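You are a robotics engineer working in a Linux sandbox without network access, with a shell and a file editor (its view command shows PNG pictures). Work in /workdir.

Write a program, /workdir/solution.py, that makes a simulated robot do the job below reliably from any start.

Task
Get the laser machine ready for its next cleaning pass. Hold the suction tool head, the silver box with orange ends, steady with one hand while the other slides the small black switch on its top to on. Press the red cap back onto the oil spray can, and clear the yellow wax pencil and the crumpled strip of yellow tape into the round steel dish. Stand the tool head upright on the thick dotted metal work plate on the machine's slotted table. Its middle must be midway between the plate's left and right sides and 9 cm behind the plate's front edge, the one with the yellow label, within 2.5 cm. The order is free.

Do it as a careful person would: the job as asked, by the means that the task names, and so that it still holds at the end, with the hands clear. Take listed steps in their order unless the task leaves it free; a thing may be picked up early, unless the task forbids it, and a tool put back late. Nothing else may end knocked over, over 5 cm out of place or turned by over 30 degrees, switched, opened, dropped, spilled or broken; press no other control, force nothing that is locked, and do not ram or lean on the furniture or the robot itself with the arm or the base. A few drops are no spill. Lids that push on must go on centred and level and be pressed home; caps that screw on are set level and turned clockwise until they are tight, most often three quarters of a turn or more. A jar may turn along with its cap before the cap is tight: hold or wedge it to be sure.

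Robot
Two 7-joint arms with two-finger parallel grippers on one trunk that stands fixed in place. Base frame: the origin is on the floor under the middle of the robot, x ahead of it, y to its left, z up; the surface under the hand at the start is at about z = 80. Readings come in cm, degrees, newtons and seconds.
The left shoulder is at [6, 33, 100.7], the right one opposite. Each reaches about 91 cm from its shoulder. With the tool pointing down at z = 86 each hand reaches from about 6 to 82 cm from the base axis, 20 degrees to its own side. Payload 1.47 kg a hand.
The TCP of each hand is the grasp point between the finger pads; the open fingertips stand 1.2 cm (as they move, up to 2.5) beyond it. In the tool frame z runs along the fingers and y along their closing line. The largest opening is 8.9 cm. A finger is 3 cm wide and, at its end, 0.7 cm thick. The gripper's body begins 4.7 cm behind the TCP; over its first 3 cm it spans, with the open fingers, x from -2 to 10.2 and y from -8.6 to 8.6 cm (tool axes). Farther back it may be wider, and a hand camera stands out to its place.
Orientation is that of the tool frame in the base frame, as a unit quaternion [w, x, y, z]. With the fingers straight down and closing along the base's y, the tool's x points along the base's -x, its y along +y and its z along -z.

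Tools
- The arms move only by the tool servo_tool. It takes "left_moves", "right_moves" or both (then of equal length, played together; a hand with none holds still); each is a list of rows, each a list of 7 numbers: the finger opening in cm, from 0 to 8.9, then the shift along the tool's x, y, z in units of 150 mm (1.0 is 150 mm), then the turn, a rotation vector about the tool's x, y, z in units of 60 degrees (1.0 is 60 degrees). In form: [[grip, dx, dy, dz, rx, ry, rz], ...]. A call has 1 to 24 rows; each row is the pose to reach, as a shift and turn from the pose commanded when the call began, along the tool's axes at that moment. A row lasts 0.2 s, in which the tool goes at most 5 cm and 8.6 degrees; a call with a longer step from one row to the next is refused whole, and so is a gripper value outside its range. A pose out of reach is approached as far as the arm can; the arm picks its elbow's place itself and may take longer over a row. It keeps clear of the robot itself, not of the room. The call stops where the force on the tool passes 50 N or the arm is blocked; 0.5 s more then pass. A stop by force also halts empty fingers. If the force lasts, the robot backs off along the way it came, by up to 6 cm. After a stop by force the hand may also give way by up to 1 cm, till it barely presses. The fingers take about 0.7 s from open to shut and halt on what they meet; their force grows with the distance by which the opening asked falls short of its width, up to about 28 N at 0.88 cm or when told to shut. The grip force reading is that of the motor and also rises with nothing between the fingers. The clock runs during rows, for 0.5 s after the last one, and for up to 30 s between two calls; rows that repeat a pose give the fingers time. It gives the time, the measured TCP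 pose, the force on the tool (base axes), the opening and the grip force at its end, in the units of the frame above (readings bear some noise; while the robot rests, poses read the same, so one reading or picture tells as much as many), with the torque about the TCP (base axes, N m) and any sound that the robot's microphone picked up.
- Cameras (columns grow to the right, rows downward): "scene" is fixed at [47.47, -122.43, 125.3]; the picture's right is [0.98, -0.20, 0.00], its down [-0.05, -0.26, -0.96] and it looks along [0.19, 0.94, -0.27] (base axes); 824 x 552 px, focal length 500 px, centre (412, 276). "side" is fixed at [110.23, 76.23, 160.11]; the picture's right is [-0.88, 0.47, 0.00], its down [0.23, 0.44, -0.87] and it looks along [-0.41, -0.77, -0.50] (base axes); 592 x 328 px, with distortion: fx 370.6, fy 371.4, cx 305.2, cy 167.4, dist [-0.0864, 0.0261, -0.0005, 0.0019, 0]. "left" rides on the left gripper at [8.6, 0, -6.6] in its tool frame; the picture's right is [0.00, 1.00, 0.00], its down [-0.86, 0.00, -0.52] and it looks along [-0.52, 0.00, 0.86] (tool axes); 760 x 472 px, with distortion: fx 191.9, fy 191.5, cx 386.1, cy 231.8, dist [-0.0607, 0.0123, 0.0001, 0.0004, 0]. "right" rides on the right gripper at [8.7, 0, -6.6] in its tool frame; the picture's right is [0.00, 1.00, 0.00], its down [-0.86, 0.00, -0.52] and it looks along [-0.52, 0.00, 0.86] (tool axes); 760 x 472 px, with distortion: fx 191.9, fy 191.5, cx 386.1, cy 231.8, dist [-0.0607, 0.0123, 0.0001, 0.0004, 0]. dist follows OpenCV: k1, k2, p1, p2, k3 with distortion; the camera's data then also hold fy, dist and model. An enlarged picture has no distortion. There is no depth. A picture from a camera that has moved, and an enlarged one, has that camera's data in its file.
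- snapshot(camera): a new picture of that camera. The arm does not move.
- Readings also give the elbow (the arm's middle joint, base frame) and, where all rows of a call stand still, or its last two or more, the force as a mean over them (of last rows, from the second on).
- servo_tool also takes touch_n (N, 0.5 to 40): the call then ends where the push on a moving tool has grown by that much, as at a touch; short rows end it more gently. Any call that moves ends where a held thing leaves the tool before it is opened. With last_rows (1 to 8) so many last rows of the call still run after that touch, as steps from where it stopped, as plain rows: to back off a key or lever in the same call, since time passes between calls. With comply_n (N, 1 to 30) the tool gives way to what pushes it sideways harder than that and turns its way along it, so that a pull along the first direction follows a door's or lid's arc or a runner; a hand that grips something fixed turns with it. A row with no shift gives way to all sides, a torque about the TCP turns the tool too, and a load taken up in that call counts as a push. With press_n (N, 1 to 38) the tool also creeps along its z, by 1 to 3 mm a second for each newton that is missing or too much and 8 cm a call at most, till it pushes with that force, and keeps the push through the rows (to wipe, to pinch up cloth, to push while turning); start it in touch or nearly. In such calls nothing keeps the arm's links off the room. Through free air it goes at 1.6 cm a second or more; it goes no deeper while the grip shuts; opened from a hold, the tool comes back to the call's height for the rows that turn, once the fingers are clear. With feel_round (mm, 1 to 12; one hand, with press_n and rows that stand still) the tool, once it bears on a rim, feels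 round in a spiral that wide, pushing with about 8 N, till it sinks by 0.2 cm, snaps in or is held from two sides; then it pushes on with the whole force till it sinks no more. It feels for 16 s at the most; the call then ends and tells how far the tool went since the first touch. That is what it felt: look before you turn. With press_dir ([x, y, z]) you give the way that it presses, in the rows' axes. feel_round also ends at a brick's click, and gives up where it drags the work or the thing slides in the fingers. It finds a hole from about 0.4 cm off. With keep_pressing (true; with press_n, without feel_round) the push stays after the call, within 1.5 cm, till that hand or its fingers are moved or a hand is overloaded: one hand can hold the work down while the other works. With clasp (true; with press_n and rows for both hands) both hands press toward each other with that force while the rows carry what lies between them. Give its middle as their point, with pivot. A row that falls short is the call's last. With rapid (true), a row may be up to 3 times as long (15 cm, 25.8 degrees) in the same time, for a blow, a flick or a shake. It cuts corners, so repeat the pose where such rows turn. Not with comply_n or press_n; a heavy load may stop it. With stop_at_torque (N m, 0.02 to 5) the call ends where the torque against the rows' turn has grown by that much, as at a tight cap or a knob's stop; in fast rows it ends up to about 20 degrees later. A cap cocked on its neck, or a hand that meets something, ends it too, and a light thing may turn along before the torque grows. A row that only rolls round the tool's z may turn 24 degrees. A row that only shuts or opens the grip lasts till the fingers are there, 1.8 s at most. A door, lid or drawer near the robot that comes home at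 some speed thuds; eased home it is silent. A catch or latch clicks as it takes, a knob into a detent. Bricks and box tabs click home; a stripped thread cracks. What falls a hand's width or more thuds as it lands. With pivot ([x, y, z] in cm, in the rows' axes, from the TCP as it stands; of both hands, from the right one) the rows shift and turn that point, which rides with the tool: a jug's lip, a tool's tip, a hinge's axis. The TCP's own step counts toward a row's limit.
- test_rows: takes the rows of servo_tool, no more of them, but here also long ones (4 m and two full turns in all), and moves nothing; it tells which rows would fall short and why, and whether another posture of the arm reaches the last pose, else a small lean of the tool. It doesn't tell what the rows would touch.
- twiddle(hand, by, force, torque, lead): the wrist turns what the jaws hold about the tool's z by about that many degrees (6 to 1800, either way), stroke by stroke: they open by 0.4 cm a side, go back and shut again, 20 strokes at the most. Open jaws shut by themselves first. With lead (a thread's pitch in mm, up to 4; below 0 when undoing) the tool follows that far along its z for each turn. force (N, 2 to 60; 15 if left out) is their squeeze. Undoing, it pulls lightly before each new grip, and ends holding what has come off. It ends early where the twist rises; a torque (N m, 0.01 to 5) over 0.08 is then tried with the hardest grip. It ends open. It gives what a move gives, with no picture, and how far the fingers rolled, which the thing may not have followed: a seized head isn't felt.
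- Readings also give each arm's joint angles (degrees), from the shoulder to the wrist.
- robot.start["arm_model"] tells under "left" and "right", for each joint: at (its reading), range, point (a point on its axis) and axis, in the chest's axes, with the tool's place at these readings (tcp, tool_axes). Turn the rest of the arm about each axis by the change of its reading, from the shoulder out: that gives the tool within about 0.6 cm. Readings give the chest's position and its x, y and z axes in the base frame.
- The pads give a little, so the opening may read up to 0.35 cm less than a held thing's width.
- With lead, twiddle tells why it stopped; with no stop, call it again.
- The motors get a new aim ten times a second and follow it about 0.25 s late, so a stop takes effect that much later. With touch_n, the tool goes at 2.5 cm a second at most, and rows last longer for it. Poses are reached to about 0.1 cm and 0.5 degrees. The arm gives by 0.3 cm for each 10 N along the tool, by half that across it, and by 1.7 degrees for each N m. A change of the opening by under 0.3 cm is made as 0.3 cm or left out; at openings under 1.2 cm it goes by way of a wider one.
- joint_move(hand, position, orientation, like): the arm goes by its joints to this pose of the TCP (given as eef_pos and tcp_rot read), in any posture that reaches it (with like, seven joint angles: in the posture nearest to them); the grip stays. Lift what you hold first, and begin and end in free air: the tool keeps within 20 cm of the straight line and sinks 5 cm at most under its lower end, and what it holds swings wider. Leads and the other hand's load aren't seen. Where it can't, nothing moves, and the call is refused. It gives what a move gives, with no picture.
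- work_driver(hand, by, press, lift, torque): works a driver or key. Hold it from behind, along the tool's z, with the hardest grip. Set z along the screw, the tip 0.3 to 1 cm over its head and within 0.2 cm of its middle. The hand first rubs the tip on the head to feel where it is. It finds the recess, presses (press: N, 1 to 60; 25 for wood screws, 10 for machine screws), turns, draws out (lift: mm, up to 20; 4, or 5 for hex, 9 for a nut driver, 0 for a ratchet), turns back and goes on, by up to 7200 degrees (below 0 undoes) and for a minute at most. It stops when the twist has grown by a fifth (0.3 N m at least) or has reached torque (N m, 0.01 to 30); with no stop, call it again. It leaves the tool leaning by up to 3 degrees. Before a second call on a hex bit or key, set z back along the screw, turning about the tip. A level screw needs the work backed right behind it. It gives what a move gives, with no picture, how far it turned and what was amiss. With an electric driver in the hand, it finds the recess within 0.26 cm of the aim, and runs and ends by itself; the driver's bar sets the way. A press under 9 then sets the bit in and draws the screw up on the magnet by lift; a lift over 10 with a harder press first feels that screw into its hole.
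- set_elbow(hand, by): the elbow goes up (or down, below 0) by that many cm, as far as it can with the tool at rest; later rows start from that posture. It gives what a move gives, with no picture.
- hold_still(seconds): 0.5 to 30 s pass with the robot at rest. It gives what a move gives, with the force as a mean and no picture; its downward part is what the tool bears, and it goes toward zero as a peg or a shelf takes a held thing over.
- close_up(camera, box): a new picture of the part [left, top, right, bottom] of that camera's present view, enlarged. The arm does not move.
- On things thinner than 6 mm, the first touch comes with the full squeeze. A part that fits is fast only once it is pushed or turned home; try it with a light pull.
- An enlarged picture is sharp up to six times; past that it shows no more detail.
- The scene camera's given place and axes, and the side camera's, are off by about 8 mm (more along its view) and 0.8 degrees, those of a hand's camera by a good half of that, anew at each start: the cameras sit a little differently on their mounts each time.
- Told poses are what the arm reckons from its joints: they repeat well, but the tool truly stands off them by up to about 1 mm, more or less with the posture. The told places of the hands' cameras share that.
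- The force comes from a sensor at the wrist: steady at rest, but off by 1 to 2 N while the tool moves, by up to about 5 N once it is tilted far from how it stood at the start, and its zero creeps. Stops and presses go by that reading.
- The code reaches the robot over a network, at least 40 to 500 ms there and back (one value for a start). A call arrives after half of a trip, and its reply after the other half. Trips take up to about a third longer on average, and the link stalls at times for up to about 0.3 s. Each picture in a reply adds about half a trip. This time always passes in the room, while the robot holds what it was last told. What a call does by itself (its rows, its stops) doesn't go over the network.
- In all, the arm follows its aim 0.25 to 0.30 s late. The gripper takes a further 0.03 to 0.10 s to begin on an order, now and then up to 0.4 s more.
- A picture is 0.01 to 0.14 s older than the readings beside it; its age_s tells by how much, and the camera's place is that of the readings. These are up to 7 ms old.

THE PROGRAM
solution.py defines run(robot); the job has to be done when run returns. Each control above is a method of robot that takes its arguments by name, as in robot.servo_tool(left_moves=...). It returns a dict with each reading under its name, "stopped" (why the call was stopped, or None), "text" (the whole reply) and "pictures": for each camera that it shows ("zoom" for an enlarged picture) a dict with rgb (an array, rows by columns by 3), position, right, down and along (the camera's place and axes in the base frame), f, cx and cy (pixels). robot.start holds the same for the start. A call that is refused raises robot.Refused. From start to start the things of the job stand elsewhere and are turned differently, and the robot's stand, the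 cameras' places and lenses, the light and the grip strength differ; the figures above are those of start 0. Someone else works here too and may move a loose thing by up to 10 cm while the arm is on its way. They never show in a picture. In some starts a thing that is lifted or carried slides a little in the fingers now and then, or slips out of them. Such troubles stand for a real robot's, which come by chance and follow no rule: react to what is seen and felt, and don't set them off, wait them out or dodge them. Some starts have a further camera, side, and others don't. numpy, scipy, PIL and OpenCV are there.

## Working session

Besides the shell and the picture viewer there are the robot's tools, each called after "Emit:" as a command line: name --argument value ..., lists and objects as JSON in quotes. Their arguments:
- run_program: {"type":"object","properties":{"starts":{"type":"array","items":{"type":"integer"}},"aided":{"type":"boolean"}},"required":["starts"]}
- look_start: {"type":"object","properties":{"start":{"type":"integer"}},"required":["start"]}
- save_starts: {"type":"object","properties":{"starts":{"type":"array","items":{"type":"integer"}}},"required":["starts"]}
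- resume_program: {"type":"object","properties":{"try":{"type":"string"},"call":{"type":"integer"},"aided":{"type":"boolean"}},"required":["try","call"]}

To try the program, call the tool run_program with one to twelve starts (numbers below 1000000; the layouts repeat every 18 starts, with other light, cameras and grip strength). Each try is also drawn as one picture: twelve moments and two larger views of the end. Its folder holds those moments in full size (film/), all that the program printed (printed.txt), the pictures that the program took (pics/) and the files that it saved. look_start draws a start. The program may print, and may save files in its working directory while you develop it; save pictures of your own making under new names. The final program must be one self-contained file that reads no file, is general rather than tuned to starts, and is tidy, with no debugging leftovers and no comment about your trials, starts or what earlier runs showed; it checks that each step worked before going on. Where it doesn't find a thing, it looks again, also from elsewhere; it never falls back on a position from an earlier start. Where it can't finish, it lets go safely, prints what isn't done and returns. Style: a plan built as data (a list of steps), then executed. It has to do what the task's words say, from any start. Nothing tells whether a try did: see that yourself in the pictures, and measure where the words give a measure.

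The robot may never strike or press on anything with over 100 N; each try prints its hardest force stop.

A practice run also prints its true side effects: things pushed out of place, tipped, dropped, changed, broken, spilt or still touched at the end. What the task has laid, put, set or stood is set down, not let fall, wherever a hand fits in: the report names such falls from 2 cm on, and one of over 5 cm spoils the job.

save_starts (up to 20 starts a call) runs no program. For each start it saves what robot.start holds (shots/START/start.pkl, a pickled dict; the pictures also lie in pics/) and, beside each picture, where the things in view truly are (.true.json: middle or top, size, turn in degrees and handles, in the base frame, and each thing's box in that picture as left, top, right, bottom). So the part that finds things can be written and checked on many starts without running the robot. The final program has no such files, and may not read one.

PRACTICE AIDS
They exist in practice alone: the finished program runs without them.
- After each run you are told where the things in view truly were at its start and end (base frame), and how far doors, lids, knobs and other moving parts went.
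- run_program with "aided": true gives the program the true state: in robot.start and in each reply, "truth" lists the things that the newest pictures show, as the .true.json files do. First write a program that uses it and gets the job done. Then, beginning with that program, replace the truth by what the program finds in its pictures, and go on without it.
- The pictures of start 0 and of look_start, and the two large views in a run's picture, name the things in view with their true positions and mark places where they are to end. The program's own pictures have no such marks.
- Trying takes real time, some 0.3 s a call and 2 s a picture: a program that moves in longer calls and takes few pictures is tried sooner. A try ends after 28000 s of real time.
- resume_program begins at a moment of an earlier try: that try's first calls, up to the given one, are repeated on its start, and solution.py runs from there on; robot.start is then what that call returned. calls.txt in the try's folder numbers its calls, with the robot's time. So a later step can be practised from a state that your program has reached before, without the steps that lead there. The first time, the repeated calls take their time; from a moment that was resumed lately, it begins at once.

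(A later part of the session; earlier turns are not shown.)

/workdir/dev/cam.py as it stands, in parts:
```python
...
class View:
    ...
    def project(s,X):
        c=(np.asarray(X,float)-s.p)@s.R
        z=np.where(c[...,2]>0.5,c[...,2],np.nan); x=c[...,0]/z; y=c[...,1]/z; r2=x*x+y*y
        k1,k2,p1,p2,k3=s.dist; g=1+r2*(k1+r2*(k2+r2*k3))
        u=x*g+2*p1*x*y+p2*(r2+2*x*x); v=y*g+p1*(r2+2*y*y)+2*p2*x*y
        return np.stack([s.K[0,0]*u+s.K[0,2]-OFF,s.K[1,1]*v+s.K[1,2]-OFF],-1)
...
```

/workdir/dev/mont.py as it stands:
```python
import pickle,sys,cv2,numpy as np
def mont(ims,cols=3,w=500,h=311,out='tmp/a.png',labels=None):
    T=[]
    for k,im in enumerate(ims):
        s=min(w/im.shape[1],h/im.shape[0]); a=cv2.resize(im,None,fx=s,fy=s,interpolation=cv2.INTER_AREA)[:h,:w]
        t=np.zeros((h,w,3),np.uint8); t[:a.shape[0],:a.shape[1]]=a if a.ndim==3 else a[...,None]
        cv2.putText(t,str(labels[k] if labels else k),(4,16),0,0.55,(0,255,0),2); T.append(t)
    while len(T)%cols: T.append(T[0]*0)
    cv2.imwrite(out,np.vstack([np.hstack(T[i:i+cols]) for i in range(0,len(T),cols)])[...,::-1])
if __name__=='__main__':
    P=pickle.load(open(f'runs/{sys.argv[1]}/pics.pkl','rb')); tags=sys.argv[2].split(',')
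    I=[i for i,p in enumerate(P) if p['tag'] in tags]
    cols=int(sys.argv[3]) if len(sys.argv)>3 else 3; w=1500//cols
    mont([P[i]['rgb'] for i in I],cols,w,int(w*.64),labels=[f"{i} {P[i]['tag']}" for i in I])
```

```bash
cd /workdir; cat > dev/truth.py <<'EOF'
import json,glob,pickle
def truth(i):
    T={}
    for f in glob.glob(f'/workdir/shots/{i}/pics/*.true.json'):
        for t in json.load(open(f))['things']: T[t['name']]=t
    return T
def start(i): return pickle.load(open(f'/workdir/shots/{i}/start.pkl','rb'))
EOF
cat > tmp/s1.py <<'EOF'
import sys; sys.path.insert(0,'dev')
from truth import *
from mont import mont
ims=[];lab=[]
for i in range(18,36):
    s=start(i); T=truth(i); T0=truth(i-18)
    print(i,list(s['pictures']),T['wax pencil']['centre']==T0['wax pencil']['centre'],s['pictures']['left']['f'],end='; ')
    ims.append(s['pictures']['left' if i%2 else 'right']['rgb'][20:330,130:630]); lab.append(i)
mont(ims,4,440,273,labels=lab)
EOF
python3 tmp/s1.py
```

```text
18 ['scene', 'right', 'left', 'side'] True 191.9; 19 ['scene', 'right', 'left', 'side'] True 191.9; 20 ['scene', 'right', 'left', 'side'] True 191.9; 21 ['scene', 'right', 'left', 'side'] True 191.9; 22 ['scene', 'right', 'left', 'side'] True 191.9; 23 ['scene', 'right', 'left', 'side'] True 191.9; 24 ['scene', 'right', 'left', 'side'] True 191.9; 25 ['scene', 'right', 'left', 'side'] True 191.9; 26 ['scene', 'right', 'left', 'side'] True 191.9; 27 ['scene', 'right', 'left', 'side'] True 191.9; 28 ['scene', 'right', 'left', 'side'] True 191.9; 29 ['scene', 'right', 'left', 'side'] True 191.9; 30 ['scene', 'right', 'left', 'side'] True 191.9; 31 ['scene', 'right', 'left', 'side'] True 191.9; 32 ['scene', 'right', 'left', 'side'] True 191.9; 33 ['scene', 'right', 'left', 'side'] True 191.9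; 34 ['scene', 'right', 'left', 'side'] True 191.9; 35 ['scene', 'right', 'left', 'side'] True 191.9; 
```

View /workdir/tmp/a.png

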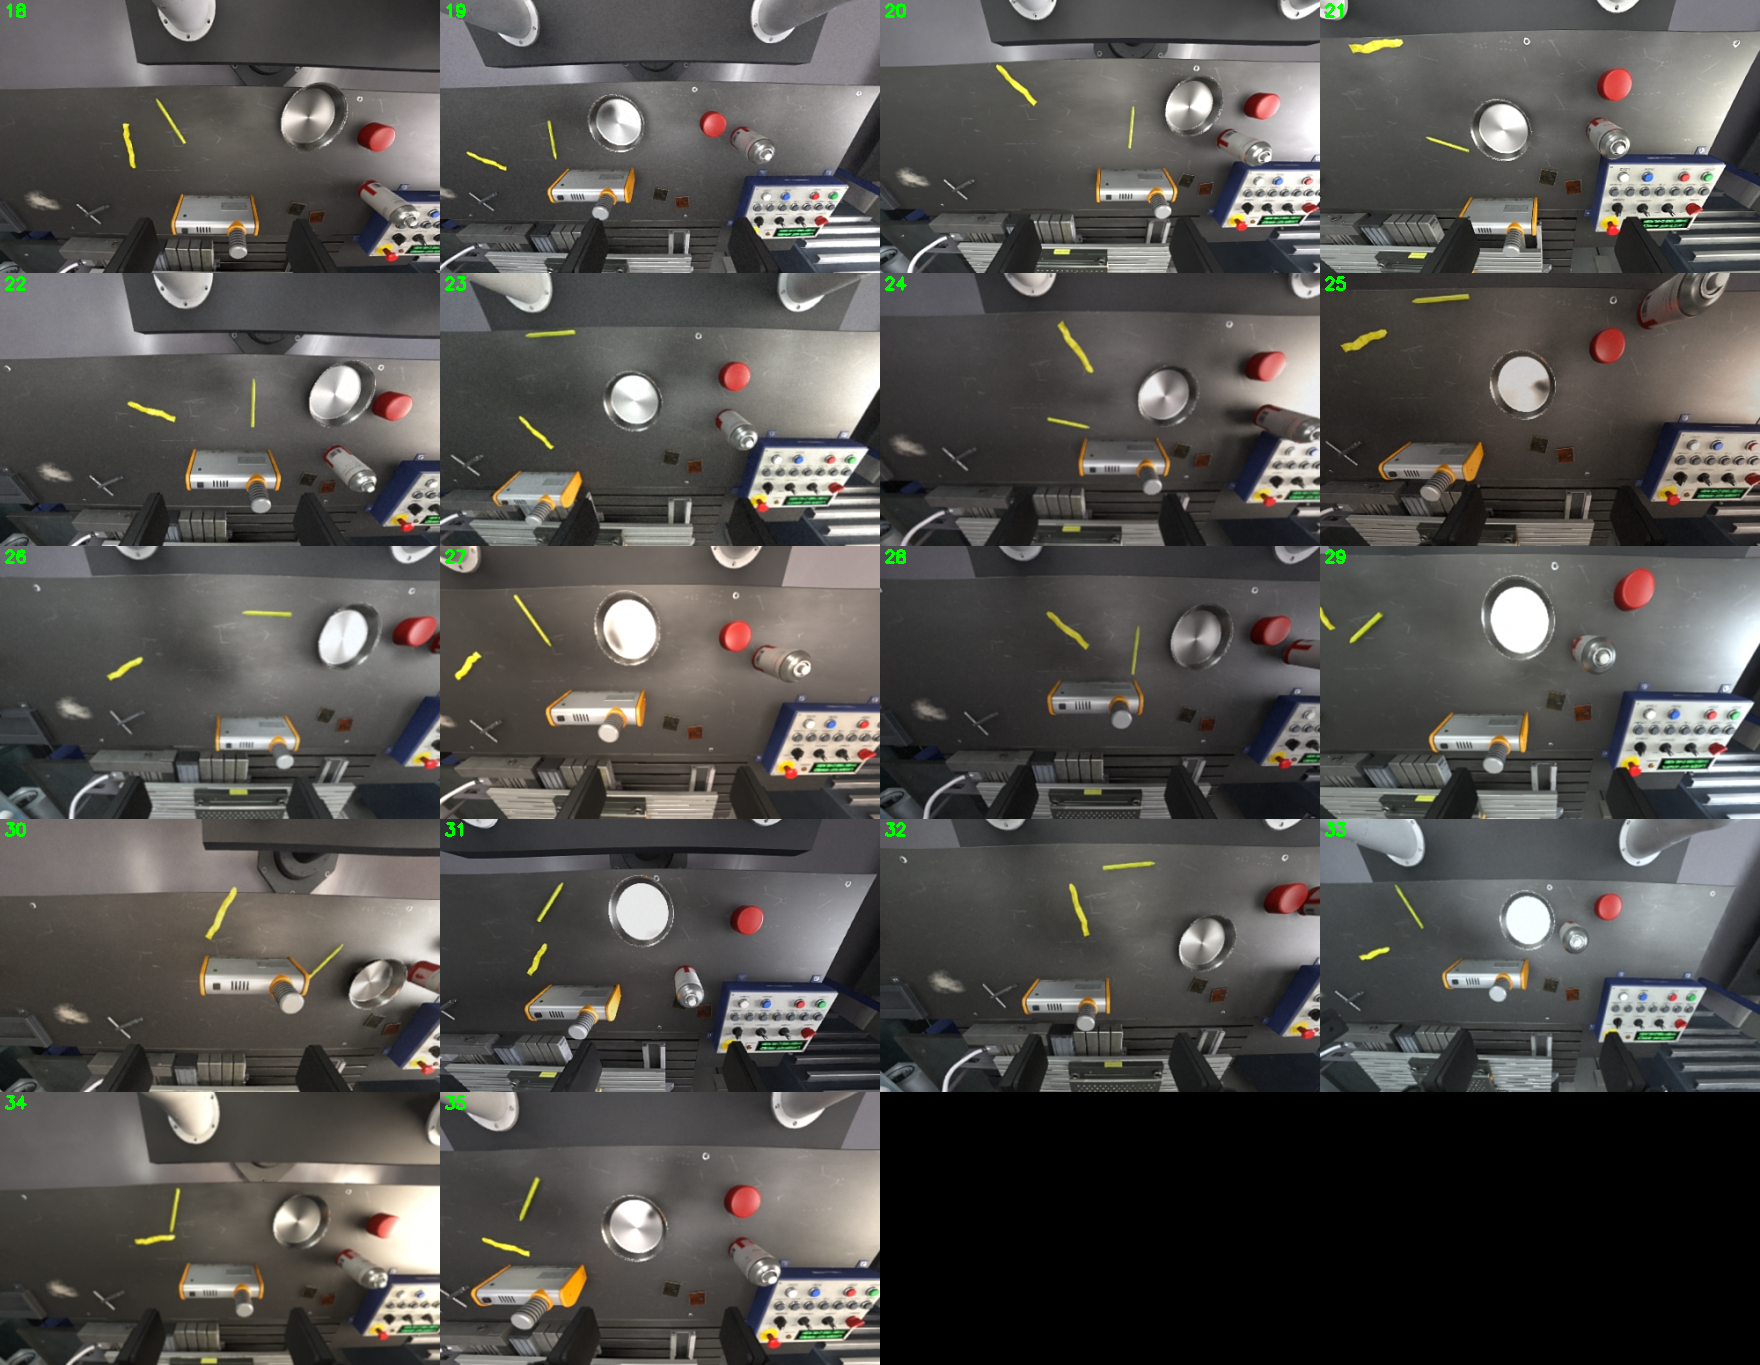

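```bash
cd /workdir; cat > tmp/r1.py <<'EOF'
import sys; sys.path.insert(0,'dev')
import pickle,cam,json
from cam import *
from mont import mont
from scipy.ndimage import maximum_filter, map_coordinates
np.set_printoptions(precision=2,suppress=True,linewidth=200)
P=pickle.load(open('data/cap0.pkl','rb')); M=pickle.load(open('data/mount0.pkl','rb')); PH=pickle.load(open('data/head0.pkl','rb'))
def field(v,s=1.2,k=6):
    a=cv2.GaussianBlur(v.rgb.astype(np.float32),(0,0),s); gx=cv2.Sobel(a,-1,1,0)/8; gy=cv2.Sobel(a,-1,0,1)/8
    xx=(gx*gx).mean(2);yy=(gy*gy).mean(2);xy=(gx*gy).mean(2); m=np.sqrt(xx+yy)+1e-6; w=1/(m*(m+k))
    return (xx-yy)*w,2*xy*w
def scan(name,V,c,rs,zs):
    F=[field(v) for v in V]; S=np.zeros((len(zs),len(rs))); a=np.linspace(0,2*np.pi,90,endpoint=False)
    for v,(C,Sn) in zip(V,F):
        for i,z in enumerate(zs):
            X=np.stack([c[0]+rs[:,None]*np.cos(a),c[1]+rs[:,None]*np.sin(a),z+0*rs[:,None]*a],-1)
            uv=v.project(X); t=np.roll(uv,-1,1)-np.roll(uv,1,1); th=2*np.arctan2(t[...,1],t[...,0])
            g=lambda I:map_coordinates(I,[uv[...,1],uv[...,0]],order=1)
            S[i]+=-(g(C)*np.cos(th)+g(Sn)*np.sin(th)).mean(1)/len(V)
    pk=np.argwhere((S==maximum_filter(S,7))); pk=sorted(pk,key=lambda p:-S[tuple(p)])[:9]
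    print(name,[(round(rs[j],2).item(),round(zs[i]-80,2).item(),round(S[i,j],2).item()) for i,j in pk])
    return cv2.resize(np.clip(S[::-1]*400,0,255).astype(np.uint8),(400,500))
V=lambda I,P=P:[View(P[i],M[P[i]['cam']]) for i in I]
ims=[scan('can',V([4,7,10,13]),(48.9,21.1),np.arange(.4,4,.04),np.arange(79.5,97,.08)),
scan('cap',V([15,17,13]),(32,14.2),np.arange(2,4,.04),np.arange(79.5,86,.08)),
scan('dish',V([37,39,36,0,1,2])+V([12],PH),(28,-4.2),np.arange(4,8.5,.04),np.arange(79.5,86,.08)),
scan('stub',V([6,9,12],PH),(54.57,-21.2),np.arange(1,3.2,.04),np.arange(91,100,.08))]
mont(ims+[P[i]['rgb'][80:400,180:580] for i in(4,7,10)]+[P[39]['rgb'][20:450,130:630]],4,400,400)
EOF
python3 tmp/r1.py
```

```text
can [(1.32, 14.94, 0.68), (1.6, 14.94, 0.62), (0.76, 15.98, 0.55), (3.2, 12.62, 0.53), (2.4, 14.3, 0.33), (0.72, 13.74, 0.31), (2.6, 13.9, 0.3), (3.36, 0.7, 0.28), (0.8, 14.62, 0.27)]
cap [(3.16, 4.3, 0.61), (3.24, 0.06, 0.29), (2.2, 5.34, 0.18), (2.24, 3.1, 0.15), (3.92, 2.06, 0.12), (3.68, 5.74, 0.09), (2.44, 0.86, 0.04), (2.28, 0.14, 0.03), (2.16, -0.5, 0.02)]
dish [(6.28, 1.42, 0.57), (7.6, 4.22, 0.39), (7.36, 3.34, 0.33), (7.24, 3.66, 0.32), (7.08, 3.74, 0.32), (7.08, 4.78, 0.3), (6.6, 5.5, 0.27), (6.04, 4.94, 0.19), (7.96, 0.3, 0.14)]
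stub [(1.76, 19.4, 0.7), (2.04, 19.08, 0.65), (2.52, 12.92, 0.36), (2.12, 18.52, 0.36), (2.08, 13.0, 0.34), (2.48, 13.56, 0.33), (2.08, 14.04, 0.29), (2.12, 14.44, 0.29), (2.28, 15.08, 0.27)]
```

View /workdir/tmp/a.png

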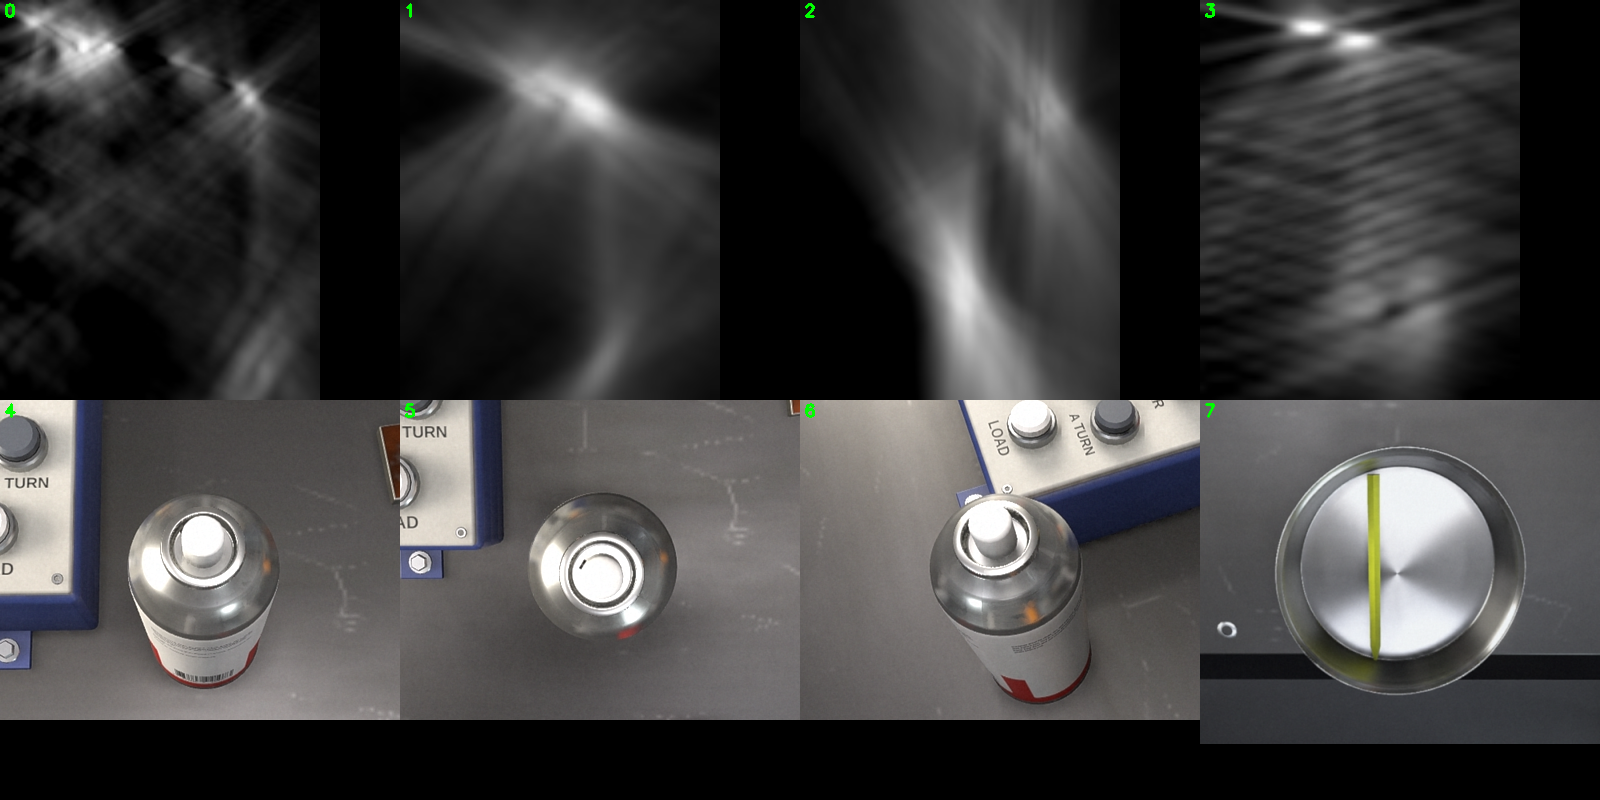

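```bash
cd /workdir; cat > tmp/col.py <<'EOF'
import sys; sys.path.insert(0,'dev')
from truth import *
from cam import *
from mont import mont
np.set_printoptions(precision=2,suppress=True,linewidth=200)
out={}
for i in range(36):
    s=start(i)
    for c in('left','right'):
        rgb=s['pictures'][c]['rgb'].astype(np.float32); px=rgb.reshape(-1,3); mx=px.max(1); g=(mx>40)&(mx<235)&(px.min(1)>0.65*mx)
        wb=np.median(px[g]/px[g].mean(1,keepdims=True),0); hsv=cv2.cvtColor(np.minimum(rgb/wb,255).astype(np.float32)/255,cv2.COLOR_RGB2HSV)
        out.setdefault('wb',[]).append(wb)
        for t in json.load(open(f'shots/{i}/pics/000_{c}.true.json'))['things']:
            if 'box' in t and t['name'] in('wax pencil','crumpled tape','lid','suction tool head','metal work plate','rusty test piece'):
                l,tp,r,b=t['box']; a=hsv[max(tp,0):b,max(l,0):r].reshape(-1,3); a=a[(a[:,1]>.35)&(a[:,2]>.25)]
                if len(a)>15:
                    a[:,0]=(a[:,0]+90)%360-90; out.setdefault(t['name'],[]).append(np.r_[np.percentile(a[:,0],[15,50,85]),np.median(a[:,1:],0)])
for k,v in out.items(): print(k,len(v),*np.percentile(v,[0,5,50,95,100],axis=0))
P=pickle.load(open('runs/003_start0/pics.pkl','rb')); M=pickle.load(open('data/mount0.pkl','rb'))
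Z=[View(p,M['right']) for p in P if p['tag']=='platez']
def ortho(v,f,a,b):
    A,B=np.meshgrid(a,b,indexing='ij'); m=v.project(f(A,B)).astype(np.float32); return cv2.remap(v.rgb,m[...,0],m[...,1],cv2.INTER_CUBIC)
from scipy.signal import find_peaks
def peaks(name,f,a,b,Z=Z):
    S=sum(np.abs(np.gradient(ortho(v,f,a,b).mean((1,2)))) for v in [Z[0],Z[2],Z[3]]); pk=find_peaks(S,height=S.max()*.15)[0]; print(name,[(a[k].round(2).item(),int(S[k])) for k in pk])
peaks('front face z',lambda A,B:np.stack([80.4+0*A,B,A],-1),np.arange(88,96,.05),np.arange(-43,-36,.2))
peaks('label z',lambda A,B:np.stack([80.4+0*A,B,A],-1),np.arange(89,93.5,.05),np.arange(-33,-31,.2))
peaks('label y',lambda A,B:np.stack([80.4+0*A,A,B],-1),np.arange(-49,-13,.05),np.arange(90.8,91.6,.1))
peaks('top x',lambda A,B:np.stack([A,B,94+0*A],-1),np.arange(83,88,.05),np.arange(-40,-22,.2))
peaks('top y',lambda A,B:np.stack([B,A,94+0*A],-1),np.r_[np.arange(-49,-45.2,.05),np.arange(-17,-13,.05)],np.arange(88,120,.2))
mont([ortho(v,lambda A,B:np.stack([A,B,93.9+0*A],-1),np.arange(97,76,-.05),np.arange(-12,-50,-.05)) for v in Z[:1]],1,760,420)
EOF
python3 tmp/col.py
```

```text
wb 72 [0.9  0.99 0.9 ] [0.96 0.99 0.93] [1.   1.01 0.99] [1.07 1.02 1.03] [1.12 1.03 1.08]
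suction tool head 72 [29.15 32.07 34.45  0.49  0.48] [29.94 32.91 35.    0.58  0.55] [32.2  34.7  37.18  0.65  0.69] [34.28 37.32 45.96  0.74  0.86] [35.9  41.93 57.31  0.78  0.91]
wax pencil 72 [55.13 60.11 61.84  0.44  0.53] [58.6  61.02 62.39  0.47  0.55] [61.39 62.72 63.81  0.55  0.67] [62.64 63.84 65.74  0.63  0.84] [62.81 64.55 67.7   0.67  0.87]
crumpled tape 72 [54.24 55.27 56.08  0.47  0.64] [54.61 55.75 56.73  0.52  0.7 ] [56.66 58.02 59.24  0.62  0.84] [57.88 60.44 62.77  0.69  0.98] [58.49 63.99 66.78  0.72  1.  ]
metal work plate 53 [32.51 33.15 34.35  0.41  0.54] [36.31 61.23 63.02  0.43  0.56] [63.14 64.17 65.37  0.47  0.72] [ 64.5   65.4  221.46   0.5    0.85] [ 65.08 220.28 222.57   0.5    0.93]
lid 56 [-4.65 -1.7  -0.29  0.49  0.29] [-1.56  0.37  1.55  0.51  0.42] [0.52 1.6  2.51 0.63 0.76] [1.54 2.71 4.7  0.74 0.89] [3.13 4.37 6.03 0.85 0.91]
rusty test piece 23 [14.86 16.18 17.52  0.5   0.26] [16.94 18.54 19.52  0.59  0.26] [18.04 19.31 20.77  0.68  0.28] [19.11 20.45 21.5   0.78  0.33] [19.54 20.57 22.29  0.79  0.34]
front face z [(88.6, 13), (89.0, 39), (89.4, 27), (89.8, 13), (90.25, 31), (92.4, 17), (92.55, 19), (92.8, 16)]
label z [(89.05, 37), (89.4, 23), (89.95, 11), (90.1, 9), (90.3, 11), (90.7, 5), (91.05, 8), (91.2, 7), (91.6, 5), (92.2, 35), (92.65, 12), (92.85, 9)]
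label y [(-47.25, 39), (-35.15, 30), (-34.95, 92), (-34.45, 17), (-33.3, 22), (-33.1, 16), (-32.4, 15), (-32.05, 15), (-31.5, 18), (-31.3, 15), (-31.05, 18), (-30.45, 15), (-30.15, 15), (-29.6, 18), (-29.1, 100), (-15.15, 57)]
top x [(83.1, 27), (83.9, 5), (84.4, 11), (85.25, 26), (86.3, 26)]
top y [(-47.15, 19), (-46.75, 10), (-45.35, 8), (-17.0, 16), (-15.35, 33), (-15.0, 10)]
```

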